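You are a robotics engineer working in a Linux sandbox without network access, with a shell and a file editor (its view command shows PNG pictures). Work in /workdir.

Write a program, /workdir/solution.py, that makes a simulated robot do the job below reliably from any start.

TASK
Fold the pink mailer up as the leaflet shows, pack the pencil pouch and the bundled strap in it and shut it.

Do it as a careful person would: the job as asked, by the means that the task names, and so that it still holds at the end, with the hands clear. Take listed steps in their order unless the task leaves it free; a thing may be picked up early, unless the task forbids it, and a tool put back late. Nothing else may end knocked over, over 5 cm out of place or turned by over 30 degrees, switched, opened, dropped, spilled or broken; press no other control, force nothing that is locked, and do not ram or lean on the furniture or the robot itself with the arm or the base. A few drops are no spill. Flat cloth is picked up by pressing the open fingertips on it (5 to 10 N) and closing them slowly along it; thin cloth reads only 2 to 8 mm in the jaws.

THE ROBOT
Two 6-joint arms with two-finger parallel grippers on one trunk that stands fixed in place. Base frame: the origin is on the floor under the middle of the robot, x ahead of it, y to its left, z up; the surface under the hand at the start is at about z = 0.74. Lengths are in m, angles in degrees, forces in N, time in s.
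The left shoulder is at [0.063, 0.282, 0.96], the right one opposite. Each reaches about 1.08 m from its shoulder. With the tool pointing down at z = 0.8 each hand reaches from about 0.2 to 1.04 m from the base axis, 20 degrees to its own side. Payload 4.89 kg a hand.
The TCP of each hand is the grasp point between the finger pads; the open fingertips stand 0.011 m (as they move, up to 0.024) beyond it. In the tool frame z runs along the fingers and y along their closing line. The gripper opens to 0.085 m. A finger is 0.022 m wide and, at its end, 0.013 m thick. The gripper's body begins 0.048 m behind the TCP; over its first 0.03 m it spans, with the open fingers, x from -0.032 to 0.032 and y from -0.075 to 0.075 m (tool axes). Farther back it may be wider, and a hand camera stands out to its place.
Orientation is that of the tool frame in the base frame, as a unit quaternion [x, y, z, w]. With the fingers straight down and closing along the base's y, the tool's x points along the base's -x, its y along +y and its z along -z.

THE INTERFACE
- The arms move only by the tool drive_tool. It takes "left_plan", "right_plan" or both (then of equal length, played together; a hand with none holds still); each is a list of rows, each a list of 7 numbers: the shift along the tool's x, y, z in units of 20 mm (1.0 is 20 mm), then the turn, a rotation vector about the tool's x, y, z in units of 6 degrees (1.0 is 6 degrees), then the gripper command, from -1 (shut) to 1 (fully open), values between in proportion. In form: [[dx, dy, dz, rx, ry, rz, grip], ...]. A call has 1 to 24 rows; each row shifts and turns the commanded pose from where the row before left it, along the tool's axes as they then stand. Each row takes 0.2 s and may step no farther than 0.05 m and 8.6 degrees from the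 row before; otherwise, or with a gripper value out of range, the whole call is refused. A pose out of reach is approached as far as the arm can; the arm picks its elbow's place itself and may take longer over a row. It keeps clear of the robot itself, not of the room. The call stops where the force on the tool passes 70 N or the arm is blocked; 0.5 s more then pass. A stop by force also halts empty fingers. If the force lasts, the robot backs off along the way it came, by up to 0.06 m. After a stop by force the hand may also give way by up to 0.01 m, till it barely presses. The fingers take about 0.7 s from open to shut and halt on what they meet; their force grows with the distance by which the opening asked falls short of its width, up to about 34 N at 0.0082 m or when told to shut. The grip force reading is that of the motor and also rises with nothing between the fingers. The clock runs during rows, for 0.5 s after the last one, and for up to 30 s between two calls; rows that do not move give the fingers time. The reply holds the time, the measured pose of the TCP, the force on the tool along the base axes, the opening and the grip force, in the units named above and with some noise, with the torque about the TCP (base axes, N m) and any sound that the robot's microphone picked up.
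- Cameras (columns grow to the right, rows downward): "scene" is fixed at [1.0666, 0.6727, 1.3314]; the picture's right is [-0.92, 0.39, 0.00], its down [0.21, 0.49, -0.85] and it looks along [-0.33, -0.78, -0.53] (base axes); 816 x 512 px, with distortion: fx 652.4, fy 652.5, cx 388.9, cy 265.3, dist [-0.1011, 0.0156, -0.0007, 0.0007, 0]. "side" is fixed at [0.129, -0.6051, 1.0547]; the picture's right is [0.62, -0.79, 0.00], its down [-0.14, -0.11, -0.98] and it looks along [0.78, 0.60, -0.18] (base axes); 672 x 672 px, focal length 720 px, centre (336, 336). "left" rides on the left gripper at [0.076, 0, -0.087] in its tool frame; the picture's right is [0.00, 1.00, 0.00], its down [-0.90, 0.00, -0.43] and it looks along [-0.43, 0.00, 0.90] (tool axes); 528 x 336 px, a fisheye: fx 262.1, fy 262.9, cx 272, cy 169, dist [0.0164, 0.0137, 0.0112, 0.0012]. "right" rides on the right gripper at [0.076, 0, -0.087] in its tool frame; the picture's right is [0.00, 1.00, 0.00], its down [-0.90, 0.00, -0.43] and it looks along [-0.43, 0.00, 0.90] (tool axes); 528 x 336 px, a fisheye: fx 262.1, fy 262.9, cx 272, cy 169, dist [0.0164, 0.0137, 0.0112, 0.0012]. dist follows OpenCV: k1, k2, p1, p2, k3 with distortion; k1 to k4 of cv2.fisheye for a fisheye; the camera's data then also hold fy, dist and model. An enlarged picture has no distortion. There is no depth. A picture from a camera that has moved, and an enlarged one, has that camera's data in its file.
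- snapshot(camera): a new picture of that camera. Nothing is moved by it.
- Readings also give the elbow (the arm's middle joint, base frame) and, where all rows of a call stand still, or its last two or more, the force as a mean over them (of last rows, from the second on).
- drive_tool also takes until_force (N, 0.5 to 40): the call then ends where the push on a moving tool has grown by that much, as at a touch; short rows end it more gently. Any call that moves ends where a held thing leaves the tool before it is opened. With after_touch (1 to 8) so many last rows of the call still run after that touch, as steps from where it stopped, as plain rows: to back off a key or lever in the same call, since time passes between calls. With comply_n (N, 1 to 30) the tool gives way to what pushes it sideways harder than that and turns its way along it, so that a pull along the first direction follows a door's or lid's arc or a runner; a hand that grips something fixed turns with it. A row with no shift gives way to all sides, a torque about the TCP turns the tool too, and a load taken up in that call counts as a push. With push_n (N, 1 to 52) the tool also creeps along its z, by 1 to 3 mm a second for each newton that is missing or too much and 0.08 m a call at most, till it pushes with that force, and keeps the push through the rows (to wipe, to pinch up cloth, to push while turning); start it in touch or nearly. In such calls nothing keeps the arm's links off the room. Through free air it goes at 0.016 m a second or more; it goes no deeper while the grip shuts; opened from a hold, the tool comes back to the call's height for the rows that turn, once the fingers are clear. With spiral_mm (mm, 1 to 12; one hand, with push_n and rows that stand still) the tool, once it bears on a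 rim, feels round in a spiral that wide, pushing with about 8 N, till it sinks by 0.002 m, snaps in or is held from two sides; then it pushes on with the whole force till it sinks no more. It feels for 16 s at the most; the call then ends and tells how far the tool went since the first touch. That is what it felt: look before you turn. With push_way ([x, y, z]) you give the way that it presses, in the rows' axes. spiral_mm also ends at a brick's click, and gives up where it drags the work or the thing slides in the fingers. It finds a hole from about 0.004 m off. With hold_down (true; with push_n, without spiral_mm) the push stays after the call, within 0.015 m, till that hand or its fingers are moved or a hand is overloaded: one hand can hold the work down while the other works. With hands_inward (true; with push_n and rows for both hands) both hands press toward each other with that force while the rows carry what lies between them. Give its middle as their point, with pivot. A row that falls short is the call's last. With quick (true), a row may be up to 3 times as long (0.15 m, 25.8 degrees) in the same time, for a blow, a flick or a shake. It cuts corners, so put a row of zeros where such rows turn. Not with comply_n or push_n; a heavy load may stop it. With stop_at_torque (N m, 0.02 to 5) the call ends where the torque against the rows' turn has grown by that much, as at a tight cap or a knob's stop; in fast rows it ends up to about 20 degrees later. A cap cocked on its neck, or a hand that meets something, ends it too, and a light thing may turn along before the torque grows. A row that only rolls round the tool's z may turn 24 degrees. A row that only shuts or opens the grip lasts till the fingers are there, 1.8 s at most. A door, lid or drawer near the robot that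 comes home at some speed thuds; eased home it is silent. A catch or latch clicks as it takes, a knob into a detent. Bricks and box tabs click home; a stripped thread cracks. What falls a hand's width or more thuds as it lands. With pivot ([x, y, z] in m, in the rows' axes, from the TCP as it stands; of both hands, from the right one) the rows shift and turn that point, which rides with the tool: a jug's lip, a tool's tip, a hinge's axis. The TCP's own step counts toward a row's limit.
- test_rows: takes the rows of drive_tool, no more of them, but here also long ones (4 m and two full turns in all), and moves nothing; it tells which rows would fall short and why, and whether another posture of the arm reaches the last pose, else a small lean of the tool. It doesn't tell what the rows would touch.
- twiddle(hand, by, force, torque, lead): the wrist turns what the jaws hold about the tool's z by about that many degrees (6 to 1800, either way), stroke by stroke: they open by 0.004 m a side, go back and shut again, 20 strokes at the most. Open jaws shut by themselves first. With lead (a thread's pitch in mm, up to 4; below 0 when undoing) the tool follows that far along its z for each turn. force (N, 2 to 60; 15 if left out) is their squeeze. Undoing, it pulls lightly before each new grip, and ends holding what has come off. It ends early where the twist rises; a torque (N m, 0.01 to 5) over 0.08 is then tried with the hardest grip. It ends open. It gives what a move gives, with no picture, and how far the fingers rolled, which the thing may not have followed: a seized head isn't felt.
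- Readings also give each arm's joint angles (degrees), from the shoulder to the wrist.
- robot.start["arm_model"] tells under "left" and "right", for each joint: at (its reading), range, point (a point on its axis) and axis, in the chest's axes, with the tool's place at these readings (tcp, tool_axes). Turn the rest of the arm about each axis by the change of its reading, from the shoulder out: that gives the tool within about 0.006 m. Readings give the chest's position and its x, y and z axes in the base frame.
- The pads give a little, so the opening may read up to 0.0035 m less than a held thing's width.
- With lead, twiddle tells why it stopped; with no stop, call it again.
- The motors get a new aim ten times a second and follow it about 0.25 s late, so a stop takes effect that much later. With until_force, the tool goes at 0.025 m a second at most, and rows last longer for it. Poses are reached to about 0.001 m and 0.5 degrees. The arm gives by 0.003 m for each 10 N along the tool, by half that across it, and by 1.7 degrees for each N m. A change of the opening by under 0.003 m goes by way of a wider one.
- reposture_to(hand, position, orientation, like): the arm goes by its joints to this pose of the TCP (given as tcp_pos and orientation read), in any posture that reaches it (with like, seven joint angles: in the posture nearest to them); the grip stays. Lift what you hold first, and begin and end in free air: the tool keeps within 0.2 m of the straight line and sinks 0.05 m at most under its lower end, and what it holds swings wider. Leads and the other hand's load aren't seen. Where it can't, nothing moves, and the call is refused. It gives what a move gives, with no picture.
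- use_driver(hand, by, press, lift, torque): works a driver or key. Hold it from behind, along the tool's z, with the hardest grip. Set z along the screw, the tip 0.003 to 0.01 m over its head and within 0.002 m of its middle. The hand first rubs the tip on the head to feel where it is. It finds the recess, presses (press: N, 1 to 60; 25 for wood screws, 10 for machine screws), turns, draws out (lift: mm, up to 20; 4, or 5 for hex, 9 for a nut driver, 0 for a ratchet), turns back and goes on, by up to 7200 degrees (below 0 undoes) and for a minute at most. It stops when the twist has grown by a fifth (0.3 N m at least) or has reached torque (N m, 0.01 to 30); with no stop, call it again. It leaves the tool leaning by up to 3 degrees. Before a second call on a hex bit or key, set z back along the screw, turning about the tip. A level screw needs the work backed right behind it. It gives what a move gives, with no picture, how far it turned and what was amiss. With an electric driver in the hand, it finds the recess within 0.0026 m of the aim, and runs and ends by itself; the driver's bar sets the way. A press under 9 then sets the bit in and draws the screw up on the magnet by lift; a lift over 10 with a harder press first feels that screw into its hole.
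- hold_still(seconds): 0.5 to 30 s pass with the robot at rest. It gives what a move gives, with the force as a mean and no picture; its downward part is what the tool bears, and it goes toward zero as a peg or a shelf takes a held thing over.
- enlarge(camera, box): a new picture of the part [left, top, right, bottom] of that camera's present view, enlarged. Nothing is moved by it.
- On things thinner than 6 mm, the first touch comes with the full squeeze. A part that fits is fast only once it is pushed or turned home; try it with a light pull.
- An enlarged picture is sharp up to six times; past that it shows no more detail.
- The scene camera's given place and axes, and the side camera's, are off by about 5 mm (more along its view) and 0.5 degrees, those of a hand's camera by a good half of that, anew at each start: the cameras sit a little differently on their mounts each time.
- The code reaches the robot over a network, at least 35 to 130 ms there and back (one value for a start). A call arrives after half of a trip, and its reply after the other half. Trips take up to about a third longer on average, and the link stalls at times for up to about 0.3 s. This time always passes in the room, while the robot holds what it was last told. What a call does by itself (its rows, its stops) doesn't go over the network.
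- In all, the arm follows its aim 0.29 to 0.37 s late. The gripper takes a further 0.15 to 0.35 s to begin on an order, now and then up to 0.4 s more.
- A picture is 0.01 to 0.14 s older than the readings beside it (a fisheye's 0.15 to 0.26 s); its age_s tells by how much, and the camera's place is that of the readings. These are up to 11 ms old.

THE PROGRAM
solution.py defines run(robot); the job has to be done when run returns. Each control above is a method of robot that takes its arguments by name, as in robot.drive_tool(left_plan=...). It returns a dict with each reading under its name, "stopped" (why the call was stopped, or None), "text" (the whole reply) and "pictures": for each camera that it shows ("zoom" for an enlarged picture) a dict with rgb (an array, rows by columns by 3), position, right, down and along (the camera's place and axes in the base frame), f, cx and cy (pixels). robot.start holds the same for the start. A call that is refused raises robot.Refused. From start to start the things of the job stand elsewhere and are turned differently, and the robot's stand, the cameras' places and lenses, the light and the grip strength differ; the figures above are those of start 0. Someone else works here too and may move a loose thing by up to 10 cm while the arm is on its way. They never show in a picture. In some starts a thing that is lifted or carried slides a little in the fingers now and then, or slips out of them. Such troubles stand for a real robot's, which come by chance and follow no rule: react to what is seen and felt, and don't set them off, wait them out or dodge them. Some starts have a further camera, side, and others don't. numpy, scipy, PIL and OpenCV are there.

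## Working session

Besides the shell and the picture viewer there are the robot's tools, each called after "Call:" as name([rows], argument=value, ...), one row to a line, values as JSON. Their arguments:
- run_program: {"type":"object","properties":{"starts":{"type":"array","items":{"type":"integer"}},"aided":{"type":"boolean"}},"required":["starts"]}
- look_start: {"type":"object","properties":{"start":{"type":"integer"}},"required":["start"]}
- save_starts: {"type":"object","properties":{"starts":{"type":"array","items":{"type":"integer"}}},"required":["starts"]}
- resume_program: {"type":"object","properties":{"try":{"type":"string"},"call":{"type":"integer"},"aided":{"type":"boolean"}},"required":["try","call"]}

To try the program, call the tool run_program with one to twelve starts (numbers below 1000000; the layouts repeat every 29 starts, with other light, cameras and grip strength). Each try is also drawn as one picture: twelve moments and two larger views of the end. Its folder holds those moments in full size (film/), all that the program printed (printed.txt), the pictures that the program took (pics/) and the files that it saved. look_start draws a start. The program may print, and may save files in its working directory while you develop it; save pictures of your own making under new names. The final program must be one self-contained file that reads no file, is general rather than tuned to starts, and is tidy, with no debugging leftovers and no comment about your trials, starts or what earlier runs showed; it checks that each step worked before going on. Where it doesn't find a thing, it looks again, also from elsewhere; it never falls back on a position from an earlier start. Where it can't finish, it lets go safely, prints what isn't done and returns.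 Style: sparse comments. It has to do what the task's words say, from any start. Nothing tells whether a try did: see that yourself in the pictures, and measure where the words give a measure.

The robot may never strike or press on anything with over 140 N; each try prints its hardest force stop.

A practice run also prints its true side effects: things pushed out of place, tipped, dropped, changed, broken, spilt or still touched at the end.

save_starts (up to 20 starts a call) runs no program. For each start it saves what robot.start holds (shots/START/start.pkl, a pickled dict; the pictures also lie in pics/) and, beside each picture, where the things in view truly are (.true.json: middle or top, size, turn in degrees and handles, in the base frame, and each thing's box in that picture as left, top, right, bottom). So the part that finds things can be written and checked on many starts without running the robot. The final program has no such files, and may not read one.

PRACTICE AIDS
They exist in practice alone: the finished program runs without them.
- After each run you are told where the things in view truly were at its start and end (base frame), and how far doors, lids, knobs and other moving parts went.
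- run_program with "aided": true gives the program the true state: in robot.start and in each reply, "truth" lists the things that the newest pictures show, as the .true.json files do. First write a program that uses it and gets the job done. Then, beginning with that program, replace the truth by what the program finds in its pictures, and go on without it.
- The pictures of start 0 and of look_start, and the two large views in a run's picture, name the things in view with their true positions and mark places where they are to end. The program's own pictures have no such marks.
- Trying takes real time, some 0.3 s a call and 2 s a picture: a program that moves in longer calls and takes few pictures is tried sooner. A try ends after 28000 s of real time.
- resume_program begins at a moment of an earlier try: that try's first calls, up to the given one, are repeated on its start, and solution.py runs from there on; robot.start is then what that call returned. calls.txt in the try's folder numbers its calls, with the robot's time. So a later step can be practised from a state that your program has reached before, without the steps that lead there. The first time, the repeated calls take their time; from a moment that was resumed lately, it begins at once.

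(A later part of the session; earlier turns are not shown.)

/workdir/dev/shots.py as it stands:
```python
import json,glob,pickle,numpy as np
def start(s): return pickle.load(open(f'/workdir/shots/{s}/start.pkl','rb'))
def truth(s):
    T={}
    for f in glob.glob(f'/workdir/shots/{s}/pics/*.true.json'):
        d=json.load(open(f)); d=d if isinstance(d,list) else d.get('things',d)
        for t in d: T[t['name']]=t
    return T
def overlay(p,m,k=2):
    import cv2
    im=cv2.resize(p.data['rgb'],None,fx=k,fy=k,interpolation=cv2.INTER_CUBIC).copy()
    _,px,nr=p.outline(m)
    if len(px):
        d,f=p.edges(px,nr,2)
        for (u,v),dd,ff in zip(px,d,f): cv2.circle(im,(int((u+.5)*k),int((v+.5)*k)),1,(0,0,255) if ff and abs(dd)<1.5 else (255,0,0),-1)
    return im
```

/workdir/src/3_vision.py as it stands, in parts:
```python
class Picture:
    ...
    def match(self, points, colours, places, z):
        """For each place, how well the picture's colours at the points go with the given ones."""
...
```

Call:
run_program(starts=[3,7,10,12], aided=true)

```text
start 3: the program ran to its end; ended at 334 s after 152 calls; force stops 0; side effects: none; picture: runs/061_start3/film.png
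truly, at the start (base frame, m): pink mailer middle [0.749, 0.101, 0.741], turned -94.0 degrees; pencil pouch middle [0.968, 0.3, 0.749], turned -123.0 degrees; pink mailer inside top [0.753, 0.101, 0.743], turned -94.0 degrees; bundled strap middle [0.779, -0.179, 0.748], turned -32.0 degrees; pink mailer left front ear middle [0.674, 0.217, 0.741], turned to -0.0 degrees (shut 90.0, open 0.0); pivot pin middle [0.715, -0.27, 0.763], turned -90.0 degrees; pink mailer right inner wall middle [0.737, -0.084, 0.741], turned to 0.0 degrees (shut 90.0, open 0.0); pink mailer right front ear middle [0.66, -0.005, 0.741], turned to -0.0 degrees (shut 90.0, open 0.0); pink mailer right wall top middle [0.739, -0.052, 0.741], turned to 0.0 degrees (shut 90.0, open 0.0); pink mailer left inner wall middle [0.76, 0.286, 0.741], turned to 0.0 degrees (shut 90.0, open 0.0); ball grip middle [0.715, -0.355, 0.758], turned -90.0 degrees; pink mailer left wall top middle [0.758, 0.254, 0.741], turned to 0.0 degrees (shut 90.0, open 0.0); return spring middle [0.785, -0.27, 0.755], turned -90.0 degrees; pink mailer left outer wall middle [0.756, 0.221, 0.741], turned to -0.0 degrees (shut 90.0, open 0.0); pink mailer right outer wall middle [0.741, -0.019, 0.741], turned to -0.0 degrees (shut 90.0, open 0.0); pink mailer front wall middle [0.666, 0.106, 0.741], turned to 0.0 degrees (shut 90.0, open 0.0)
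truly, at the end (base frame, m): pink mailer middle [0.663, 0.112, 0.741], turned -91.0 degrees; pencil pouch middle [0.968, 0.3, 0.749], turned -123.0 degrees; pink mailer inside top [0.667, 0.112, 0.743], turned -91.0 degrees; bundled strap middle [0.779, -0.179, 0.748], turned -32.0 degrees; pink mailer right inner wall middle [0.658, -0.063, 0.767], turned to -0.1 degrees (shut 90.0, open 0.0); pink mailer left lid wing middle [0.733, 0.211, 0.853], turned to 1.0 degrees (shut 90.0, open 0.0); pink mailer right lid wing middle [0.729, 0.009, 0.852], turned to -3.3 degrees (shut 90.0, open 0.0); pink mailer left inner wall middle [0.668, 0.297, 0.742], turned to 0.3 degrees (shut 90.0, open 0.0); pink mailer right wall top middle [0.659, -0.04, 0.745], turned to 44.4 degrees (shut 90.0, open 0.0); pink mailer left wall top middle [0.667, 0.265, 0.742], turned to 0.4 degrees (shut 90.0, open 0.0); pink mailer right front ear middle [0.611, 0.009, 0.774], turned to 44.5 degrees (shut 90.0, open 0.0); pink mailer left front ear middle [0.622, 0.204, 0.776], turned to 81.5 degrees (shut 90.0, open 0.0); pink mailer left back ear middle [0.701, 0.205, 0.772], turned to 72.8 degrees (shut 90.0, open 0.0); pink mailer left outer wall middle [0.666, 0.232, 0.742], turned to 0.1 degrees (shut 90.0, open 0.0); pink mailer right outer wall middle [0.66, -0.009, 0.742], turned to 0.5 degrees (shut 90.0, open 0.0); pink mailer right back ear middle [0.695, 0.018, 0.772], turned to 77.2 degrees (shut 90.0, open 0.0)
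truly, parts that move: pink mailer left front ear turns from 90 (shut) to 0 (open) degrees: -0 at the start, -1.2 to 158.4 on the way, 81.5 at the end; pink mailer right inner wall turns from 90 (shut) to 0 (open) degrees: 0 at the start, -0.1 to 13.3 on the way, -0.1 at the end; pink mailer right front ear turns from 90 (shut) to 0 (open) degrees: -0 at the start, -1.2 to 109.6 on the way, 44.5 at the end; pink mailer right wall top turns from 90 (shut) to 0 (open) degrees: 0 at the start, 0 to 44.6 on the way, 44.4 at the end; pink mailer left inner wall turns from 90 (shut) to 0 (open) degrees: 0 at the start, 0 to 0.3 on the way, 0.3 at the end; pink mailer left wall top turns from 90 (shut) to 0 (open) degrees: 0 at the start, 0 to 0.5 on the way, 0.4 at the end; pink mailer left outer wall turns from 90 (shut) to 0 (open) degrees: -0 at the start, -0.2 to 1.6 on the way, 0.1 at the end; pink mailer right outer wall turns from 90 (shut) to 0 (open) degrees: -0 at the start, -0.1 to 10.1 on the way, 0.5 at the end
TROUBLE #152 the right outer panel is folded by only 8 degrees ['first_side:998', 'require:709'] box 0.1 -0.2 y-0.2 t0 | lfe=82 lbe=73 rfe=44 rbe=77 rw=-3 ro=0 rt=44 ri=-0

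start 7: the program ran to its end; ended at 563 s after 264 calls; force stops 0; side effects: none; picture: runs/061_start7/film.png
truly, at the start (base frame, m): pink mailer middle [0.736, 0.052, 0.741], turned -123.0 degrees; pencil pouch middle [0.969, 0.155, 0.749], turned 41.0 degrees; pink mailer inside top [0.739, 0.049, 0.743], turned -123.0 degrees; bundled strap middle [0.888, -0.235, 0.748], turned 152.0 degrees; pink mailer left front ear middle [0.727, 0.189, 0.741], turned to -0.0 degrees (shut 90.0, open 0.0); pink mailer front wall middle [0.666, 0.097, 0.741], turned to 0.0 degrees (shut 90.0, open 0.0); pink mailer left wall top middle [0.819, 0.18, 0.741], turned to 0.0 degrees (shut 90.0, open 0.0); pink mailer left inner wall middle [0.837, 0.207, 0.741], turned to 0.0 degrees (shut 90.0, open 0.0); pink mailer left outer wall middle [0.801, 0.153, 0.741], turned to -0.0 degrees (shut 90.0, open 0.0); pink mailer right inner wall middle [0.635, -0.104, 0.741], turned to 0.0 degrees (shut 90.0, open 0.0); pink mailer right wall top middle [0.652, -0.077, 0.741], turned to 0.0 degrees (shut 90.0, open 0.0); pink mailer left back ear middle [0.865, 0.1, 0.741], turned to 0.0 degrees (shut 90.0, open 0.0); pink mailer right front ear middle [0.606, 0.003, 0.741], turned to -0.0 degrees (shut 90.0, open 0.0); pink mailer right outer wall middle [0.67, -0.05, 0.741], turned to -0.0 degrees (shut 90.0, open 0.0); pink mailer back wall middle [0.806, 0.006, 0.741], turned to -0.0 degrees (shut 90.0, open 0.0); pink mailer right back ear middle [0.744, -0.086, 0.741], turned to 0.0 degrees (shut 90.0, open 0.0)
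truly, at the end (base frame, m): pink mailer middle [0.664, -0.016, 0.741], turned -87.0 degrees; pencil pouch middle [0.657, -0.014, 0.752], turned -87.0 degrees; pink mailer inside top [0.668, -0.016, 0.743], turned -87.0 degrees; bundled strap middle [0.657, -0.018, 0.769], turned -87.0 degrees; pink mailer left wall top middle [0.66, 0.071, 0.8], turned to 93.9 degrees (shut 90.0, open 0.0); pink mailer right wall top middle [0.669, -0.104, 0.8], turned to 91.3 degrees (shut 90.0, open 0.0); pink mailer left outer wall middle [0.66, 0.075, 0.771], turned to 89.5 degrees (shut 90.0, open 0.0); pink mailer left front ear middle [0.628, 0.07, 0.771], turned to 89.4 degrees (shut 90.0, open 0.0); pink mailer right outer wall middle [0.669, -0.107, 0.771], turned to 89.5 degrees (shut 90.0, open 0.0); pink mailer right front ear middle [0.636, -0.106, 0.771], turned to 89.4 degrees (shut 90.0, open 0.0); pink mailer left lid wing middle [0.661, 0.063, 0.777], turned to 89.6 degrees (shut 90.0, open 0.0); pink mailer left inner wall middle [0.66, 0.067, 0.771], turned to 85.4 degrees (shut 90.0, open 0.0); pink mailer right lid wing middle [0.669, -0.096, 0.777], turned to 89.0 degrees (shut 90.0, open 0.0); pink mailer right inner wall middle [0.668, -0.1, 0.771], turned to 88.0 degrees (shut 90.0, open 0.0); pink mailer left back ear middle [0.69, 0.073, 0.769], turned to 89.5 degrees (shut 90.0, open 0.0); pink mailer right back ear middle [0.698, -0.103, 0.769], turned to 89.5 degrees (shut 90.0, open 0.0)
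truly, parts that move: pink mailer left front ear turns from 90 (shut) to 0 (open) degrees: -0 at the start, -1.1 to 158.2 on the way, 89.4 at the end; pink mailer front wall turns from 90 (shut) to 0 (open) degrees: 0 at the start, 0 to 96.9 on the way, 85.9 at the end; pink mailer left wall top turns from 90 (shut) to 0 (open) degrees: 0 at the start, 0 to 94.8 on the way, 93.9 at the end; pink mailer left inner wall turns from 90 (shut) to 0 (open) degrees: 0 at the start, 0 to 100 on the way, 85.4 at the end; pink mailer left outer wall turns from 90 (shut) to 0 (open) degrees: -0 at the start, -0.1 to 90.4 on the way, 89.5 at the end; pink mailer right inner wall turns from 90 (shut) to 0 (open) degrees: 0 at the start, 0 to 109.5 on the way, 88 at the end; pink mailer right wall top turns from 90 (shut) to 0 (open) degrees: 0 at the start, 0 to 94 on the way, 91.3 at the end; pink mailer left back ear turns from 90 (shut) to 0 (open) degrees: 0 at the start, -27.5 to 147 on the way, 89.5 at the end
done box 0.2 -0.4 y-0.1 t0 | lfe=89 lbe=90 lw=90 lo=90 lt=94 li=85 rfe=89 rbe=90 rw=89 ro=90 rt=91 ri=88

start 10: the program ran to its end; ended at 545 s after 259 calls; force stops 0; side effects: order box lid is still touched; order box flap is still touched; picture: runs/061_start10/film.png
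truly, at the start (base frame, m): pink mailer middle [0.638, -0.105, 0.741], turned -21.0 degrees; pencil pouch middle [0.589, 0.25, 0.749], turned 11.0 degrees; pink mailer inside top [0.639, -0.101, 0.743], turned -21.0 degrees; bundled strap middle [0.905, -0.102, 0.748], turned 78.0 degrees; pink mailer front wall middle [0.608, -0.183, 0.741], turned to 0.0 degrees (shut 90.0, open 0.0); pink mailer right front ear middle [0.712, -0.222, 0.741], turned to -0.0 degrees (shut 90.0, open 0.0); leaflet middle [0.837, 0.279, 0.873], turned -42.0 degrees; pink mailer right outer wall middle [0.75, -0.148, 0.741], turned to -0.0 degrees (shut 90.0, open 0.0); pink mailer right wall top middle [0.781, -0.16, 0.741], turned to 0.0 degrees (shut 90.0, open 0.0); pink mailer left front ear middle [0.505, -0.142, 0.741], turned to -0.0 degrees (shut 90.0, open 0.0); pink mailer right inner wall middle [0.811, -0.172, 0.741], turned to 0.0 degrees (shut 90.0, open 0.0); pink mailer tuck flap middle [0.726, 0.122, 0.741], turned to -0.0 degrees (shut 90.0, open 0.0); pivot pin middle [0.838, -0.322, 0.763], turned -45.0 degrees; pink mailer left lid wing middle [0.603, 0.086, 0.741], turned to 0.0 degrees (shut 90.0, open 0.0); pink mailer left outer wall middle [0.525, -0.062, 0.741], turned to -0.0 degrees (shut 90.0, open 0.0); pink mailer back wall middle [0.668, -0.027, 0.741], turned to -0.0 degrees (shut 90.0, open 0.0)
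truly, at the end (base frame, m): pink mailer middle [0.507, -0.074, 0.741], turned -75.0 degrees; pencil pouch middle [0.499, -0.077, 0.752], turned -74.0 degrees; pink mailer inside top [0.511, -0.073, 0.743], turned -75.0 degrees; bundled strap middle [0.5, -0.079, 0.769], turned 106.0 degrees; pink mailer lid middle [0.525, -0.069, 0.84], turned to 39.1 degrees (shut 90.0, open 0.0); pink mailer tuck flap middle [0.471, -0.084, 0.867], turned to 80.1 degrees (shut 90.0, open 0.0); pink mailer right lid wing middle [0.53, -0.15, 0.827], turned to 90.0 degrees (shut 90.0, open 0.0); pink mailer right wall top middle [0.53, -0.159, 0.801], turned to 88.7 degrees (shut 90.0, open 0.0); pink mailer front wall middle [0.453, -0.089, 0.771], turned to 86.4 degrees (shut 90.0, open 0.0); pink mailer right inner wall middle [0.529, -0.155, 0.772], turned to 90.6 degrees (shut 90.0, open 0.0); pink mailer right front ear middle [0.499, -0.167, 0.771], turned to 89.4 degrees (shut 90.0, open 0.0); pink mailer back wall middle [0.559, -0.06, 0.771], turned to 91.3 degrees (shut 90.0, open 0.0); pink mailer right outer wall middle [0.531, -0.162, 0.771], turned to 89.5 degrees (shut 90.0, open 0.0); pink mailer right back ear middle [0.559, -0.151, 0.769], turned to 89.5 degrees (shut 90.0, open 0.0); pink mailer left lid wing middle [0.488, 0.004, 0.827], turned to 88.2 degrees (shut 90.0, open 0.0); pink mailer left wall top middle [0.484, 0.01, 0.8], turned to 92.5 degrees (shut 90.0, open 0.0)
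truly, parts that move: pink mailer front wall turns from 90 (shut) to 0 (open) degrees: 0 at the start, 0 to 95.7 on the way, 86.4 at the end; pink mailer right front ear turns from 90 (shut) to 0 (open) degrees: -0 at the start, -1.2 to 145.7 on the way, 89.4 at the end; pink mailer right outer wall turns from 90 (shut) to 0 (open) degrees: -0 at the start, -0.2 to 90.3 on the way, 89.5 at the end; pink mailer right wall top turns from 90 (shut) to 0 (open) degrees: 0 at the start, 0 to 91 on the way, 88.7 at the end; pink mailer left front ear turns from 90 (shut) to 0 (open) degrees: -0 at the start, -1.2 to 152.3 on the way, 89.4 at the end; pink mailer right inner wall turns from 90 (shut) to 0 (open) degrees: 0 at the start, 0 to 109.4 on the way, 90.6 at the end; pink mailer tuck flap turns from 90 (shut) to 0 (open) degrees: -0 at the start, -0 to 138 on the way, 80.1 at the end; pink mailer left lid wing turns from 90 (shut) to 0 (open) degrees: 0 at the start, 0 to 171.3 on the way, 88.2 at the end
TROUBLE #259 the right hand did not get to its place ['close:1175', 'shut:1200', 'go:608', 'both:605'] box -1.7 -33.7 y-0.3 t0 | f=86 b=91 l=39 t=80 lw=88 lt=92 rfe=89 rbe=90 rw=90 ro=90 rt=89 ri=91

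start 12: the program ran to its end; ended at 430 s after 210 calls; force stops 0; side effects: none; picture: runs/061_start12/film.png
truly, at the start (base frame, m): pink mailer middle [0.718, 0.108, 0.741], turned -111.0 degrees; pencil pouch middle [0.997, 0.234, 0.749], turned -94.0 degrees; pink mailer inside top [0.722, 0.106, 0.743], turned -111.0 degrees; bundled strap middle [0.916, -0.169, 0.748], turned -32.0 degrees; pink mailer left front ear middle [0.682, 0.241, 0.741], turned to -0.0 degrees (shut 90.0, open 0.0); pivot pin middle [0.715, -0.32, 0.763], turned -90.0 degrees; pink mailer right inner wall middle [0.65, -0.065, 0.741], turned to 0.0 degrees (shut 90.0, open 0.0); pink mailer front wall middle [0.641, 0.138, 0.741], turned to 0.0 degrees (shut 90.0, open 0.0); pink mailer left outer wall middle [0.762, 0.22, 0.741], turned to -0.0 degrees (shut 90.0, open 0.0); ball grip middle [0.715, -0.405, 0.758], turned -90.0 degrees; pink mailer left wall top middle [0.774, 0.251, 0.741], turned to 0.0 degrees (shut 90.0, open 0.0); pink mailer left inner wall middle [0.786, 0.281, 0.741], turned to 0.0 degrees (shut 90.0, open 0.0); return spring middle [0.785, -0.32, 0.755], turned -90.0 degrees; pink mailer right wall top middle [0.662, -0.035, 0.741], turned to 0.0 degrees (shut 90.0, open 0.0); press ram middle [0.865, -0.32, 0.791], turned -90.0 degrees; pink mailer right outer wall middle [0.674, -0.004, 0.741], turned to -0.0 degrees (shut 90.0, open 0.0)
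truly, at the end (base frame, m): pink mailer middle [0.662, 0.068, 0.741], turned -86.0 degrees; pencil pouch middle [0.659, 0.065, 0.752], turned -85.0 degrees; pink mailer inside top [0.666, 0.068, 0.743], turned -86.0 degrees; bundled strap middle [0.876, -0.235, 0.748], turned -22.0 degrees; press ram middle [0.865, -0.32, 0.791], turned -90.0 degrees; pink mailer left lid wing middle [0.719, 0.174, 0.853], turned to -0.4 degrees (shut 90.0, open 0.0); pink mailer left wall top middle [0.655, 0.155, 0.801], turned to 89.7 degrees (shut 90.0, open 0.0); return spring middle [0.785, -0.32, 0.755], turned -90.0 degrees; pink mailer left front ear middle [0.624, 0.153, 0.771], turned to 89.4 degrees (shut 90.0, open 0.0); pink mailer left outer wall middle [0.655, 0.159, 0.771], turned to 89.5 degrees (shut 90.0, open 0.0); die block middle [0.865, -0.376, 0.751], turned -90.0 degrees; lower die middle [0.865, -0.378, 0.762], turned -90.0 degrees; pink mailer left inner wall middle [0.656, 0.151, 0.772], turned to 89.6 degrees (shut 90.0, open 0.0); pink mailer left back ear middle [0.688, 0.158, 0.772], turned to 89.4 degrees (shut 90.0, open 0.0); press lever middle [0.943, -0.393, 0.752], turned -90.0 degrees; pink mailer right lid wing middle [0.735, -0.028, 0.853], turned to 0.8 degrees (shut 90.0, open 0.0)
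truly, parts that move: pink mailer left front ear turns from 90 (shut) to 0 (open) degrees: -0 at the start, -1.2 to 155.6 on the way, 89.4 at the end; pink mailer right inner wall turns from 90 (shut) to 0 (open) degrees: 0 at the start, 0 to 109.2 on the way, 92.3 at the end; pink mailer front wall turns from 90 (shut) to 0 (open) degrees: 0 at the start, 0 to 96.7 on the way, 86.8 at the end; pink mailer left outer wall turns from 90 (shut) to 0 (open) degrees: -0 at the start, -0.1 to 90.4 on the way, 89.5 at the end; pink mailer left wall top turns from 90 (shut) to 0 (open) degrees: 0 at the start, 0 to 90.9 on the way, 89.7 at the end; pink mailer left inner wall turns from 90 (shut) to 0 (open) degrees: 0 at the start, 0 to 107.7 on the way, 89.6 at the end; pink mailer right wall top turns from 90 (shut) to 0 (open) degrees: 0 at the start, 0 to 87.7 on the way, 87 at the end; pink mailer right outer wall turns from 90 (shut) to 0 (open) degrees: -0 at the start, -0 to 90.4 on the way, 89.5 at the end
TROUBLE #210 the right hand does not hold what it should ['<lambda>:728', 'pack:1098', 'pick:1091', 'pinch:645'] box -0.2 -0.1 y-1.3 t0 | lfe=89 lbe=89 lo=90 lt=90 li=90
```

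View /workdir/runs/061_start7/film.png

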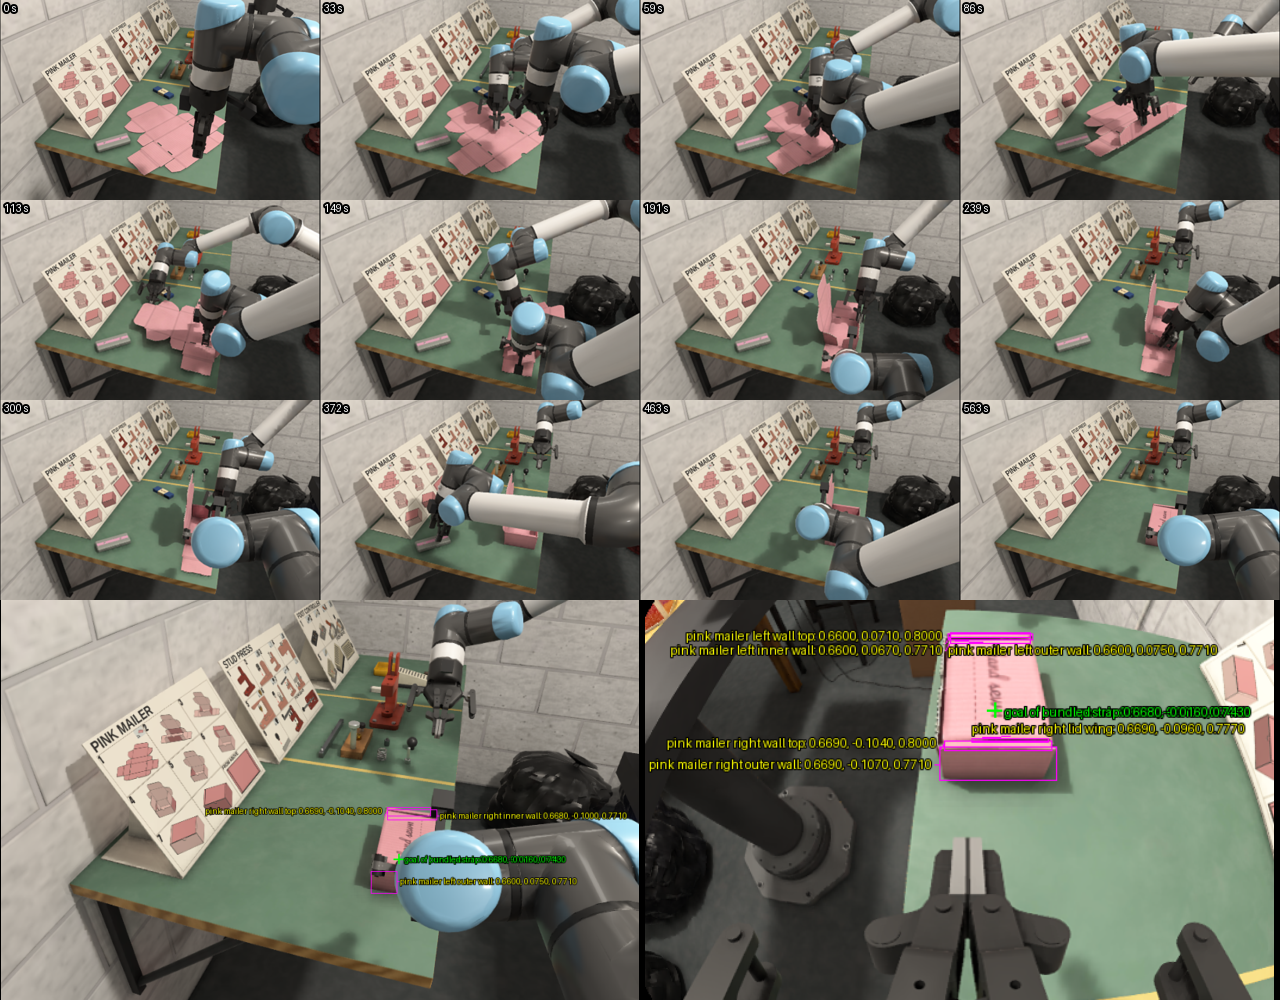

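```bash
cd /workdir; cat > dev/lg.sh <<'E'
# lg.sh RUN FROM TO : log lines between two call numbers
awk -v a=$2 -v b=$3 '{if(match($0,/#[0-9]+/))n=substr($0,RSTART+1,RLENGTH-1)+0; if(n>=a&&n<=b)print}' /workdir/runs/$1*/log.txt | sed -E 's/^ +//; s/#([0-9]+) [^ ]*\/([a-z_]+:[0-9]+)/#\1 \2/; s/(L[0-9]+) [^ ]*\/([a-z_]+:[0-9]+)/\1 \2/; s/\. +/ /g; s/\.\]/]/g; s/\[ +/[/g; s/stopped in row.*/STOP/; s/box //' | cut -c1-${4:-150}
E
chmod +x dev/lg.sh; dev/lg.sh 061_start3 96 130
```

```text
#96 clasp_ears:921 l [-87 6 22] w3.1 F [1 -4 2] 2.4 1.0 y-0.4 t0 | f=77 b=74 lfe=88 lbe=88  
#97 clasp_ears:922 r [33 -61 34] w50.4 F [-0 0 1] 1.4 2.0 y-0.4 t0 | f=77 b=74 lfe=88 lbe=88  
#98 clasp_ears:922 r [62 -73 83] w50.4 F [1 -0 0] 1.4 2.0 y-0.4 t0 | f=77 b=74 lfe=88 lbe=88  
#99 clasp_ears:928 l [-88 7 22] w3.1 F [-2 -1 8] 1.4 2.0 y-0.4 t0 | f=77 b=74 lfe=88 lbe=88  
#100 clasp_ears:928 l [-87 7 22] w3.1 F [-1 -3 13] 1.4 2.0 y-0.4 t0 | f=77 b=74 lfe=88 lbe=88  
#101 clasp_ears:928 l [-87 7 18] w3.1 F [-0 -2 12] 1.4 2.0 y-0.4 t0 | f=81 b=78 lfe=88 lbe=88  
#102 clasp_ears:928 l [-87 7 15] w3.1 F [0 -0 11] 1.4 2.0 y-0.4 t0 | f=85 b=82 lfe=89 lbe=88  
#103 clasp_ears:928 l [-87 7 13] w3.1 F [1 0 10] 1.4 2.0 y-0.4 t0 | f=87 b=84 lfe=89 lbe=88 rw=-3  
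#104 clasp_ears:929 l [-87 7 13] w3.1 F [-0 2 3] 1.4 2.0 y-0.4 t0 | f=87 b=84 lfe=88 lbe=88 rw=-3  
#105 clasp_ears:931 r [222 -29 174] w0.0 F [-1 -0 -0] 1.4 2.0 y-0.5 t0 | f=87 b=84 lfe=89 lbe=89 rw=-3  
SEE #107 L12 clasp_ears:931 True [0.8] 0.9 -0.5 y-0.2 t0 | f=87 b=84 lfe=89 lbe=89 rw=-3(0)
#108 fold_ears:905 r [119 113 17] w0.0 F [-0 0 1] 0.9 -0.5 y-0.1 t0 | f=87 b=84 lfe=89 lbe=89 rbe=-12 rw=-3  
#109 fold_ears:906 r [66 32 18] w0.0 F [2 0 -1] -2.2 1.4 y0.9 t0 | f=87 b=84 lfe=91 lbe=92 rbe=150 rw=-3  
#110 fold_ears:907 r [178 21 49] w0.0 F [-0 0 0] -1.2 1.4 y0.9 t0 | f=87 b=84 lfe=91 lbe=91 rbe=77  
#111 fold_ears:905 r [116 -86 23] w0.0 F [3 -1 2] -2.2 0.4 y0.2 t0 | f=87 b=84 lfe=92 lbe=92  
#112 fold_ears:906 r [77 -33 19] w0.0 F [16 1 -2] -18.3 4.9 y2.8 t1 | f=91 b=88 lfe=106 lbe=106 rfe=110 rbe=77  
#113 fold_ears:907 r [176 -24 52] w0.0 F [0 1 -0] -0.3 3.5 y0.9 t0 | f=87 b=87 lfe=90 lbe=90 rfe=57  
#114 fold_ears:910 r [220 -31 171] w0.0 F [1 -0 0] -0.3 3.5 y0.8 t0 | f=87 b=87 lfe=90 lbe=90 rfe=57 rbe=77 rw=-3  
SEE #116 L13 fold_ears:910 True [0.8, 0.8] 1.5 -0.8 y-0.0 t0 | f=87 b=87 lfe=90 lbe=90 rfe=57(75) rbe=77(75) rw=-3(0)
#117 raise_side:951 l [-89 2 30] w3.6 F [0 -0 -0] -0.5 -0.8 y-0.0 t8 | f=87 b=87 lfe=90 lbe=90 rfe=57  
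#118 raise_side:952 r [178 -2 13] w0.0 F [0 -1 1] -0.5 -0.8 y-0.3 t8 | f=87 b=87 lfe=90 lbe=90 rfe=57  
#119 raise_side:953 l [-87 -0 12] w3.8 F [-0 -0 2] 1.5 -2.8 y-0.3 t2 | f=87 lfe=90 lbe=90 rfe=57 rbe=77 ro=10 rt=21 ri=13  
#120 raise_side:954 r [95 -3 89] w0.0 F [-0 -0 0] -0.5 -1.8 y-1.0 t0 | f=85 b=85 lfe=91 lbe=91 rfe=57 rbe=77 rw=-3  
#121 raise_side:956 r [49 -1 60] w0.0 F [1 1 0] 0.5 -1.8 y-0.0 t0 | f=85 b=85 lfe=90 lbe=91 rfe=57 rbe=77 rw=-3  
#122 roll_side:968 r [75 -1 64] w61.7 F [0 1 0] 0.5 -1.8 y-0.3 t0 | f=85 b=85 lfe=90 lbe=90 rfe=57 rbe=77 rw=-3  
#123 roll_side:969 r [85 -3 19] w30.5 F [-0 1 1] 0.5 1.2 y1.3 t0 | f=88 lfe=90 lbe=91 rfe=57 rbe=100 rw=-3 rt=45  
#124 roll_side:973 r [86 25 31] w26.9 F [3 -5 8] -2.6 5.2 y3.8 t1 | f=88 lfe=92 lbe=94 rfe=52 rbe=96 rw=-3 ro=1 rt=44 ri=-0  
#125 roll_side:976 r [85 27 25] w30.0 F [3 -0 26] -2.6 5.2 y3.8 t1 | f=90 b=91 lfe=94 lbe=95 rfe=57 rbe=98 rw=-3 ro=2 rt=44 ri=-0  
#126 roll_side:977 r [87 26 25] w30.3 F [1 0 26] -2.6 5.2 y3.8 t1 | f=91 lfe=93 lbe=94 rfe=55 rbe=97 rw=-3 ro=2 rt=44 ri=-0  
#127 roll_side:978 r [87 27 24] w31.1 F [2 1 24] -3.6 5.1 y3.5 t1 | f=92 lfe=94 lbe=94 rfe=52 rbe=96 rw=-3 ro=2 rt=44 ri=-0  
#128 roll_side:976 r [86 28 23] w31.9 F [2 1 30] -3.6 5.1 y3.5 t1 | f=92 b=92 lfe=94 lbe=94 rfe=53 rbe=98 rw=-3 ro=1 rt=44 ri=-0  
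#129 roll_side:977 r [86 27 23] w32.2 F [-1 2 28] -3.6 5.1 y3.5 t1 | f=92 b=92 lfe=94 lbe=94 rfe=53 rbe=98 rw=-3 ro=1 rt=44 ri=-0  
#130 roll_side:978 r [87 27 23] w32.2 F [0 0 29] -3.6 4.1 y3.2 t1 | f=92 b=92 lfe=93 lbe=94 rfe=52 rbe=97 rw=-3 ro=1 rt=44 ri=-0  
```

```bash
cd /workdir; dev/lg.sh 061_start10 245 270 170; echo; dev/lg.sh 061_start7 246 270 170
```

```text
#245 fold_wing:1145 r [144 32 135] w0.1 F [-0 1 -0] -0.5 1.2 y-0.3 t0 | f=86 b=88 lfe=90 lbe=90 lw=88 lo=90 lt=94 li=87 rbe=90 rw=90 rt=89  
#246 close:1173 r [224 -29 170] w0.1 F [0 -0 -0] -0.7 0.2 y-0.3 t0 | f=86 b=88 t=69 lfe=90 lbe=90 lw=88 lo=90 lt=94 li=87 rt=89 ri=90  
SEE #248 L26 close:1173 True [0.91, 0.91] -1.6 0.5 y-0.3 t0 | f=86 b=88 t=69 lfe=90 lbe=90 lw=88(96) lo=90 lt=94(88) li=87(92) rt=89 ri=90
#250 shut:1192 r [22 46 184] w42.3 F [-0 -1 0] -1.6 0.5 y-0.3 t0 | f=86 b=88 t=69 lfe=90 lbe=90 lw=88 lo=90 lt=94 li=87 rw=90 rt=89  
#251 shut:1193 r [20 40 154] w42.3 F [-1 -1 3] -1.6 0.5 y-0.3 t0 | f=86 b=88 l=3 t=106 lfe=90 lbe=90 lw=88 lo=90 lt=94 li=87 rw=90 rt=89  
#252 shut:1194 r [20 0 128] w52.6 F [0 10 5] -1.7 -3.6 y-1.3 t0 | f=86 b=91 l=17 t=110 lfe=90 lbe=90 lw=88 lo=90 lt=94 li=87 rw=90 rt=89  
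#253 shut:1195 l [-89 -10 43] w28.4 F [-0 -1 0] -2.0 -27.4 y-0.3 t0 | f=86 b=91 l=7 t=130 lfe=89 lbe=90 lw=88 lo=90 lt=93 li=87 rw=90 rt=89  
#254 shut:1195 l [-90 -69 109] w28.4 F [1 1 -0] -2.0 -27.4 y-0.3 t0 | f=86 b=91 l=7 t=130 lfe=89 lw=88 lo=90 lt=93 li=87 rw=90 rt=89 ri=91  
#255 shut:1196 l [-207 -67 110] w28.4 F [-1 1 0] -2.0 -27.4 y-0.3 t0 | f=86 b=91 l=7 t=130 lw=88 lt=93 rfe=89 rbe=90 rw=90 ro=90 rt=89 ri=91  
#256 shut:1197 r [19 -17 103] w43.6 F [-0 2 5] -1.6 -29.6 y-0.3 t0 | f=86 b=91 l=21 t=132 lw=88 lt=92 rfe=89 rbe=90 rw=90 ro=90 rt=89 ri=91  
#257 shut:1198 r [19 -21 87] w43.9 F [2 2 11] -1.9 -30.6 y-0.3 t0 | f=86 b=91 l=34 t=138 lw=88 lt=92 rfe=89 rbe=90 rw=90 ro=90 rt=89 ri=91  
#258 shut:1199 r [20 -47 82] w85.0 F [-1 4 7] -1.7 -33.7 y-0.3 t0 | f=86 b=91 l=38 t=81 lw=88 lt=92 rfe=89 rbe=90 rw=90 ro=90 rt=89 ri=91  
#259 shut:1200 r [20 -47 82] w85.0 F [6 3 51] -1.7 -33.7 y-0.3 t0 | f=86 b=91 l=39 t=80 lw=88 lt=92 rfe=89 rbe=90 rw=90 ro=90 rt=89 ri=91  
TROUBLE #259 the right hand did not get to its place ['close:1175', 'shut:1200', 'go:608', 'both:605'] -1.7 -33.7 y-0.3 t0 | f=86 b=91 l=39 t=80 lw=88 lt=92 rfe=89 rbe=90
END real 827

#247 shut:1192 l [-22 37 184] w42.2 F [0 0 1] -1.3 0.2 y0.3 t0 | f=86 b=90 t=69 lw=90 lt=94 rfe=90 rbe=90 rw=88 ro=90 rt=92 ri=88  
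#248 shut:1193 l [-23 36 154] w42.2 F [-1 0 1] -1.3 0.2 y0.3 t0 | f=86 b=90 t=106 lw=90 lt=94 rfe=90 rbe=90 rw=88 ro=90 rt=92 ri=88  
#249 shut:1194 l [-21 -6 125] w43.4 F [2 1 4] -1.3 0.2 y0.3 t0 | f=86 b=91 l=28 t=107 lw=90 lt=94 rfe=90 rbe=90 rw=88 ro=90 rt=92 ri=88  
#250 shut:1195 r [86 -7 43] w27.5 F [-0 0 -0] -1.3 0.2 y0.3 t0 | f=86 b=91 l=28 t=107 lw=90 lt=94 rfe=90 rbe=90 rw=88 ro=90 rt=91 ri=88  
#251 shut:1195 r [87 -67 109] w27.5 F [0 -0 -0] -1.3 0.2 y0.3 t0 | f=86 b=91 l=29 t=107 lw=90 lt=94 li=85 rfe=89 rw=88 ro=90 rt=91 ri=88  
#252 shut:1196 r [208 -68 110] w27.5 F [1 -1 0] -2.3 0.3 y0.3 t0 | f=86 b=91 l=29 t=107 lfe=89 lbe=90 lw=90 lo=90 lt=94 li=85 rw=88 rt=91  
#253 shut:1197 l [-22 -11 116] w42.7 F [1 1 1] -2.3 0.3 y0.3 t0 | f=86 b=91 l=36 t=108 lfe=89 lbe=90 lw=90 lo=90 lt=94 li=85 rw=88 rt=91  STOP
#254 shut:1197 l [-21 -19 103] w43.6 F [0 -1 5] -2.3 0.3 y0.3 t0 | f=86 b=91 l=47 t=106 lfe=89 lbe=90 lw=90 lo=90 lt=94 li=85 rw=88 rt=91  
#255 shut:1198 l [-22 -25 84] w42.8 F [-0 1 1] -2.2 3.3 y0.3 t0 | f=86 b=91 l=64 t=101 lfe=89 lbe=90 lw=90 lo=90 lt=94 li=85 rw=88 rt=91  STOP
#256 shut:1198 l [-22 -26 83] w42.1 F [2 0 4] -2.2 3.3 y0.3 t0 | f=86 b=91 l=64 t=101 lfe=89 lbe=90 lw=90 lo=90 lt=94 li=85 rw=88 rt=91  
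#257 shut:1199 l [-22 -52 80] w85.0 F [1 1 2] -3.4 -0.7 y0.3 t0 | f=86 b=91 l=65 t=101 lfe=89 lbe=90 lw=90 lo=90 lt=94 li=85 rw=88 rt=91  
#258 shut:1200 l [-21 -57 58] w85.0 F [-1 -1 4] -3.4 -1.7 y0.3 t0 | f=86 b=91 l=91 t=88 lfe=89 lbe=90 lw=90 lo=90 lt=94 li=85 rfe=89 rw=89  
#259 shut:1201 l [-22 -57 146] w85.0 F [-1 -0 -0] -3.4 -1.7 y0.3 t0 | f=86 b=91 l=91 t=88 lfe=89 lw=90 lo=90 lt=94 li=85 rfe=89 rw=89 rt=91  
#261 shut:1203 l [-219 -32 172] w0.1 F [0 -0 -0] -3.4 -1.7 y0.2 t0 | lfe=89 lbe=90 lw=90 lo=90 lt=94 li=85 rfe=89 rbe=90 rw=89 ro=90 rt=91 ri=88  
SEE #264 L27 shut:1203 True [0.79, 0.79] 0.2 -0.4 y-0.1 t0 | lfe=89 lbe=90 lw=90 lo=90(103) lt=94(88) li=85(92) rfe=89 rbe=90 rw=89 ro=90(86) rt=91(88) ri=88(92)
END real 819
```

```bash
cd /workdir; dev/lg.sh 061_start12 166 215 130 | sed -E 's/ t0 \|.*//'
```

```text
#166 second_side:1004 r [63 -57 87] w50.3 F [-1 -1 -0] -1.2 1.3 y-0.1
#167 second_side:1005 l [-221 -29 171] w0.0 F [1 1 0] -1.2 1.3 y-0.1
SEE #170 L16 second_side:1005 True [0.87, 0.87] 0.1 -0.4 y-0.9
STEP 6 packing the pouch #170 t347
#172 fetch:1060 l [-239 148 129] w0.0 F [-1 -0 -0] 0.1 -0.4 y-0.9
#173 fetch:1061 l [-131 358 101] w0.0 F [0 0 -1] 0.1 -0.4 y-1.3
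#174 draw_near:1052 l [-132 351 32] w0.0 F [-0 1 -0] 0.1 -0.4 y-1.3
#175 draw_near:1052 l [-131 355 23] w0.0 F [1 0 0] 0.1 -0.4 y-1.3
#176 draw_near:1052 l [-131 355 23] w0.0 F [1 -1 7] 0.1 -0.4 y-1.3
#177 draw_near:1053 l [-171 254 23] w0.0 F [2 4 6] 0.1 -0.4 y-0.9
#178 draw_near:1054 l [-170 252 119] w0.0 F [0 -0 -0] 0.1 -0.4 y-1.3
ITEM L17 pencil pouch score 0.81 err [2 1] 1 at [-173.3  250.8    9 ]
#181 fetch:1061 l [-177 251 104] w84.6 F [0 0 -1] 0.1 -0.4 y-1.3
ITEM L18 pencil pouch score 0.92 err [2.5 1.2] 0 at [-173.3  250.8    9 ]
#184 pick:1088 l [-175 251 38] w74.1 F [-0 0 0] 0.1 -0.4 y-1.3
#185 pick:1089 l [-176 248 9] w74.1 F [1 -0 0] 0.1 -0.4 y-0.9
#186 pick:1091 l [-176 248 4] w49.9 F [-0 0 0] 0.1 -0.4 y-0.9
#187 pick:1091 l [-176 249 4] w49.9 F [1 -0 2] 0.1 -0.4 y-0.9
#188 pick:1093 l [-198 -24 85] w49.9 F [0 0 -1] 0.1 -0.4 y-0.9
#189 pack:1105 l [-1 -13 85] w49.9 F [-0 1 -1] 0.1 -0.4 y-0.9
#190 pack:1107 l [-0 -2 38] w49.9 F [-1 -0 0] 0.1 -0.4 y-0.9
#191 pack:1108 l [-0 -4 29] w49.9 F [0 -1 1] 0.1 -0.4 y-0.9
#192 pack:1109 l [-0 -4 30] w56.9 F [-0 -0 -0] 0.1 -0.4 y-0.9
#193 pack:1110 l [1 -23 125] w84.5 F [0 1 -1] 0.1 -0.4 y-1.3
#196 pack:1112 l [-198 -22 125] w84.5 F [-0 -1 -1] 0.1 -0.4 y-0.9
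#198 pack:1113 l [-221 -31 169] w0.2 F [-0 -0 1] 0.1 -0.4 y-0.9
SEE #201 L20 pack:1113 True [0.86] -0.2 -0.1 y-0.8
STEP 7 packing the strap #201 t409
#203 fetch:1060 r [240 150 129] w0.0 F [0 0 0] -0.2 -0.1 y-1.3
#204 fetch:1061 r [260 232 108] w85.0 F [0 -0 0] -0.2 -0.1 y-1.3
ITEM L21 bundled strap score 0.95 err [0.2 -2.9] -0 at [259.1 231 8 ]
#207 pick:1088 r [257 232 36] w60.5 F [1 -0 1] -0.2 -0.1 y-1.3
#208 pick:1089 r [256 233 8] w60.5 F [-0 -0 -0] -0.2 -0.1 y-1.3
#209 pick:1091 r [256 233 3] w24.1 F [-0 0 -0] -0.2 -0.1 y-1.3
#210 pick:1091 r [256 232 3] w24.1 F [-0 0 0] -0.2 -0.1 y-1.3
TROUBLE #210 the right hand does not hold what it should ['<lambda>:728', 'pack:1098', 'pick:1091', 'pinch:645'] -0.2 -0.1 y-1.3 t
END real 629
```

```bash
cd /workdir; dev/lg.sh 061_start10 222 245 150 | sed -E 's/ (lfe|lbe|rfe|rbe|ro)=[0-9]+//g'; echo; dev/lg.sh 061_start7 234 246 150 | sed -E 's/ (lfe|lbe|rfe|rbe|ro)=[0-9]+//g'; python dev/lk.py 061_start10 26
```

```text
#222 first_flaps:1154 l [-220 -30 170] w0.0 F [0 0 -1] 1.7 0.7 y-0.1 t0 | f=87 b=86 lt=94 rt=90 ri=90  
SEE #224 L23 first_flaps:1154 True [0.85] 0.1 0.3 y-0.6 t0 | f=87 b=86 lt=94(88) rt=90 ri=90(92)
#225 fold_tuck:1131 l [-9 93 206] w0.0 F [-0 0 0] -0.2 -0.7 y-0.6 t0 | f=86 b=86 lt=94 rt=90 ri=90  
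#226 fold_tuck:1132 l [-1 26 144] w0.0 F [-1 -1 4] 1.2 -3.1 y0.4 t1 | b=86 t=136 lt=94 rt=90 ri=90  
#227 fold_tuck:1133 l [-19 36 232] w0.0 F [0 -0 0] 1.0 0.0 y-0.6 t0 | f=86 b=86 t=69 lt=94 rt=90 ri=90  
#228 fold_wing:1143 l [-118 90 110] w0.0 F [-0 0 -0] -0.2 -0.7 y-0.3 t0 | b=86 t=69 lo=90 lt=94 rt=90 ri=90  
#229 fold_wing:1144 l [-42 45 106] w0.0 F [-1 -2 -0] -0.6 1.5 y-0.6 t0 | b=86 t=69 lw=171 lo=90 lt=94 li=85 rt=90  
#230 fold_wing:1145 l [-146 33 133] w0.0 F [-0 0 -0] 0.1 0.3 y-0.3 t0 | b=86 t=69 lw=88 lo=90 lt=94 rt=90 ri=90  
#231 first_flaps:1157 r [64 62 129] w60.2 F [0 0 -0] 0.1 0.3 y-0.3 t0 | b=86 t=69 lw=88 lo=90 lt=94 rt=90 ri=90  
#232 first_flaps:1157 r [158 64 185] w60.2 F [-0 -1 -0] 0.1 0.3 y-0.3 t0 | t=69 lw=88 lo=90 lt=94 li=85 rt=90  
#233 first_flaps:1158 l [-219 -31 171] w0.0 F [-0 0 -1] 0.1 0.3 y-0.3 t0 | lw=88 lo=90 lt=94 li=85 rt=90 ri=90  
SEE #236 L24 first_flaps:1158 True [0.9, 0.89] 0.4 0.2 y0.4 t0 | lw=88(98) lo=90 lt=94(88) li=85(92) rt=90 ri=90(92)
STEP 9 folding the other wing and shutting the lid #236 t489
#237 close:1169 l [-89 -7 45] w27.9 F [-0 -0 -0] 0.4 0.2 y0.1 t0 | f=86 b=86 t=69 lw=88 lo=90 lt=94 li=85 rt=90 ri=90  
#238 close:1170 l [-87 -8 43] w9.7 F [1 1 3] 0.4 0.2 y0.1 t0 | f=86 b=86 t=69 lw=88 lo=90 lt=94 li=86 rt=90 ri=90  
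#239 close:1170 l [-87 -8 43] w9.7 F [-1 0 3] 0.4 0.2 y0.1 t0 | f=86 b=86 t=69 lw=88 lo=90 lt=94 li=86 rt=90 ri=90  
#240 close:1171 r [220 -30 171] w0.1 F [1 -0 0] 0.4 0.2 y0.1 t0 | f=86 b=86 t=69 lw=88 lo=90 lt=94 li=86 rt=90 ri=90  
SEE #242 L25 close:1171 True [0.92, 0.92] -0.5 1.2 y-0.3 t0 | f=86 b=86 t=69 lw=88(97) lo=90 lt=94(88) li=86(92) rt=90 ri=90(92)
#243 fold_wing:1143 r [121 89 112] w0.1 F [0 0 -0] -0.5 1.2 y-0.3 t0 | f=86 b=86 lw=88 lo=90 lt=94 li=86 rt=90  
#244 fold_wing:1144 r [40 47 103] w0.1 F [0 -1 0] -1.2 2.4 y0.7 t0 | l=-6 t=69 lw=88 lo=90 lt=94 li=87 rw=172 rt=89 ri=90  
#245 fold_wing:1145 r [144 32 135] w0.1 F [-0 1 -0] -0.5 1.2 y-0.3 t0 | f=86 b=88 lw=88 lo=90 lt=94 li=87 rw=90 rt=89  

#234 close:1169 r [88 -6 42] w27.9 F [-0 -1 0] -1.3 0.2 y-0.0 t0 | f=86 b=86 t=69 lt=94 li=85 rw=88 rt=93 ri=86  
#235 close:1170 r [88 -8 43] w9.7 F [0 -0 -1] -0.3 0.1 y-0.0 t0 | f=86 b=86 t=69 lt=94 li=85 rw=88 rt=93 ri=88  
#236 close:1170 r [87 -8 43] w9.7 F [-0 0 0] -0.3 -0.9 y-0.0 t0 | f=86 b=86 t=69 lt=94 li=85 rw=88 rt=93 ri=88  
#237 close:1171 l [-221 -30 170] w0.0 F [0 -0 -0] -0.3 -0.9 y-0.0 t0 | f=86 b=86 t=69 lt=94 li=85 rw=88 rt=93 ri=88  
SEE #239 L25 close:1171 True [0.95, 0.94] -1.8 -0.5 y-0.0 t0 | f=86 b=86 t=69(72) lt=94(88) li=85(92) rw=88(93) rt=93(88) ri=88(92
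#240 fold_wing:1143 l [-117 90 112] w0.0 F [-0 0 -1] -1.8 -0.5 y-0.0 t0 | f=86 b=86 lt=94 rw=88 rt=93 ri=88  
#241 fold_wing:1144 l [-46 43 104] w0.0 F [-1 -1 1] -1.7 1.5 y-1.0 t0 | l=-5 t=69 lw=172 lt=94 li=85 rw=88 rt=93 ri=88  
#242 fold_wing:1145 l [-144 32 133] w0.0 F [-1 -0 0] -1.7 0.5 y-0.0 t0 | f=86 b=90 lw=90 lt=94 rw=88 rt=93 ri=88  
#243 close:1173 l [-219 -27 171] w0.0 F [0 -1 -0] -1.7 0.5 y-0.0 t0 | f=86 b=90 t=69 lt=94 li=85 rw=88 rt=92 ri=88  
SEE #245 L26 close:1173 True [0.9, 0.9] -1.3 1.2 y0.3 t0 | f=86 b=90 t=69(72) lt=94(88) li=85(92) rw=88(92) rt=92(88) ri=88(92)
26 close:1173 True 1.2s {'front': 87, 'back': 87, 'lid': 0, 'tuck': 68, 'left front ear': 90, 'left back ear': 90, 'left wing': 96, 'left outer': 90, 'left top': 88, 'left inner': 92, 'right front ear': 90, 'right back ear': 90, 'right wing': 90, 'right outer': 88, 'right top': 88, 'right inner': 92}
```

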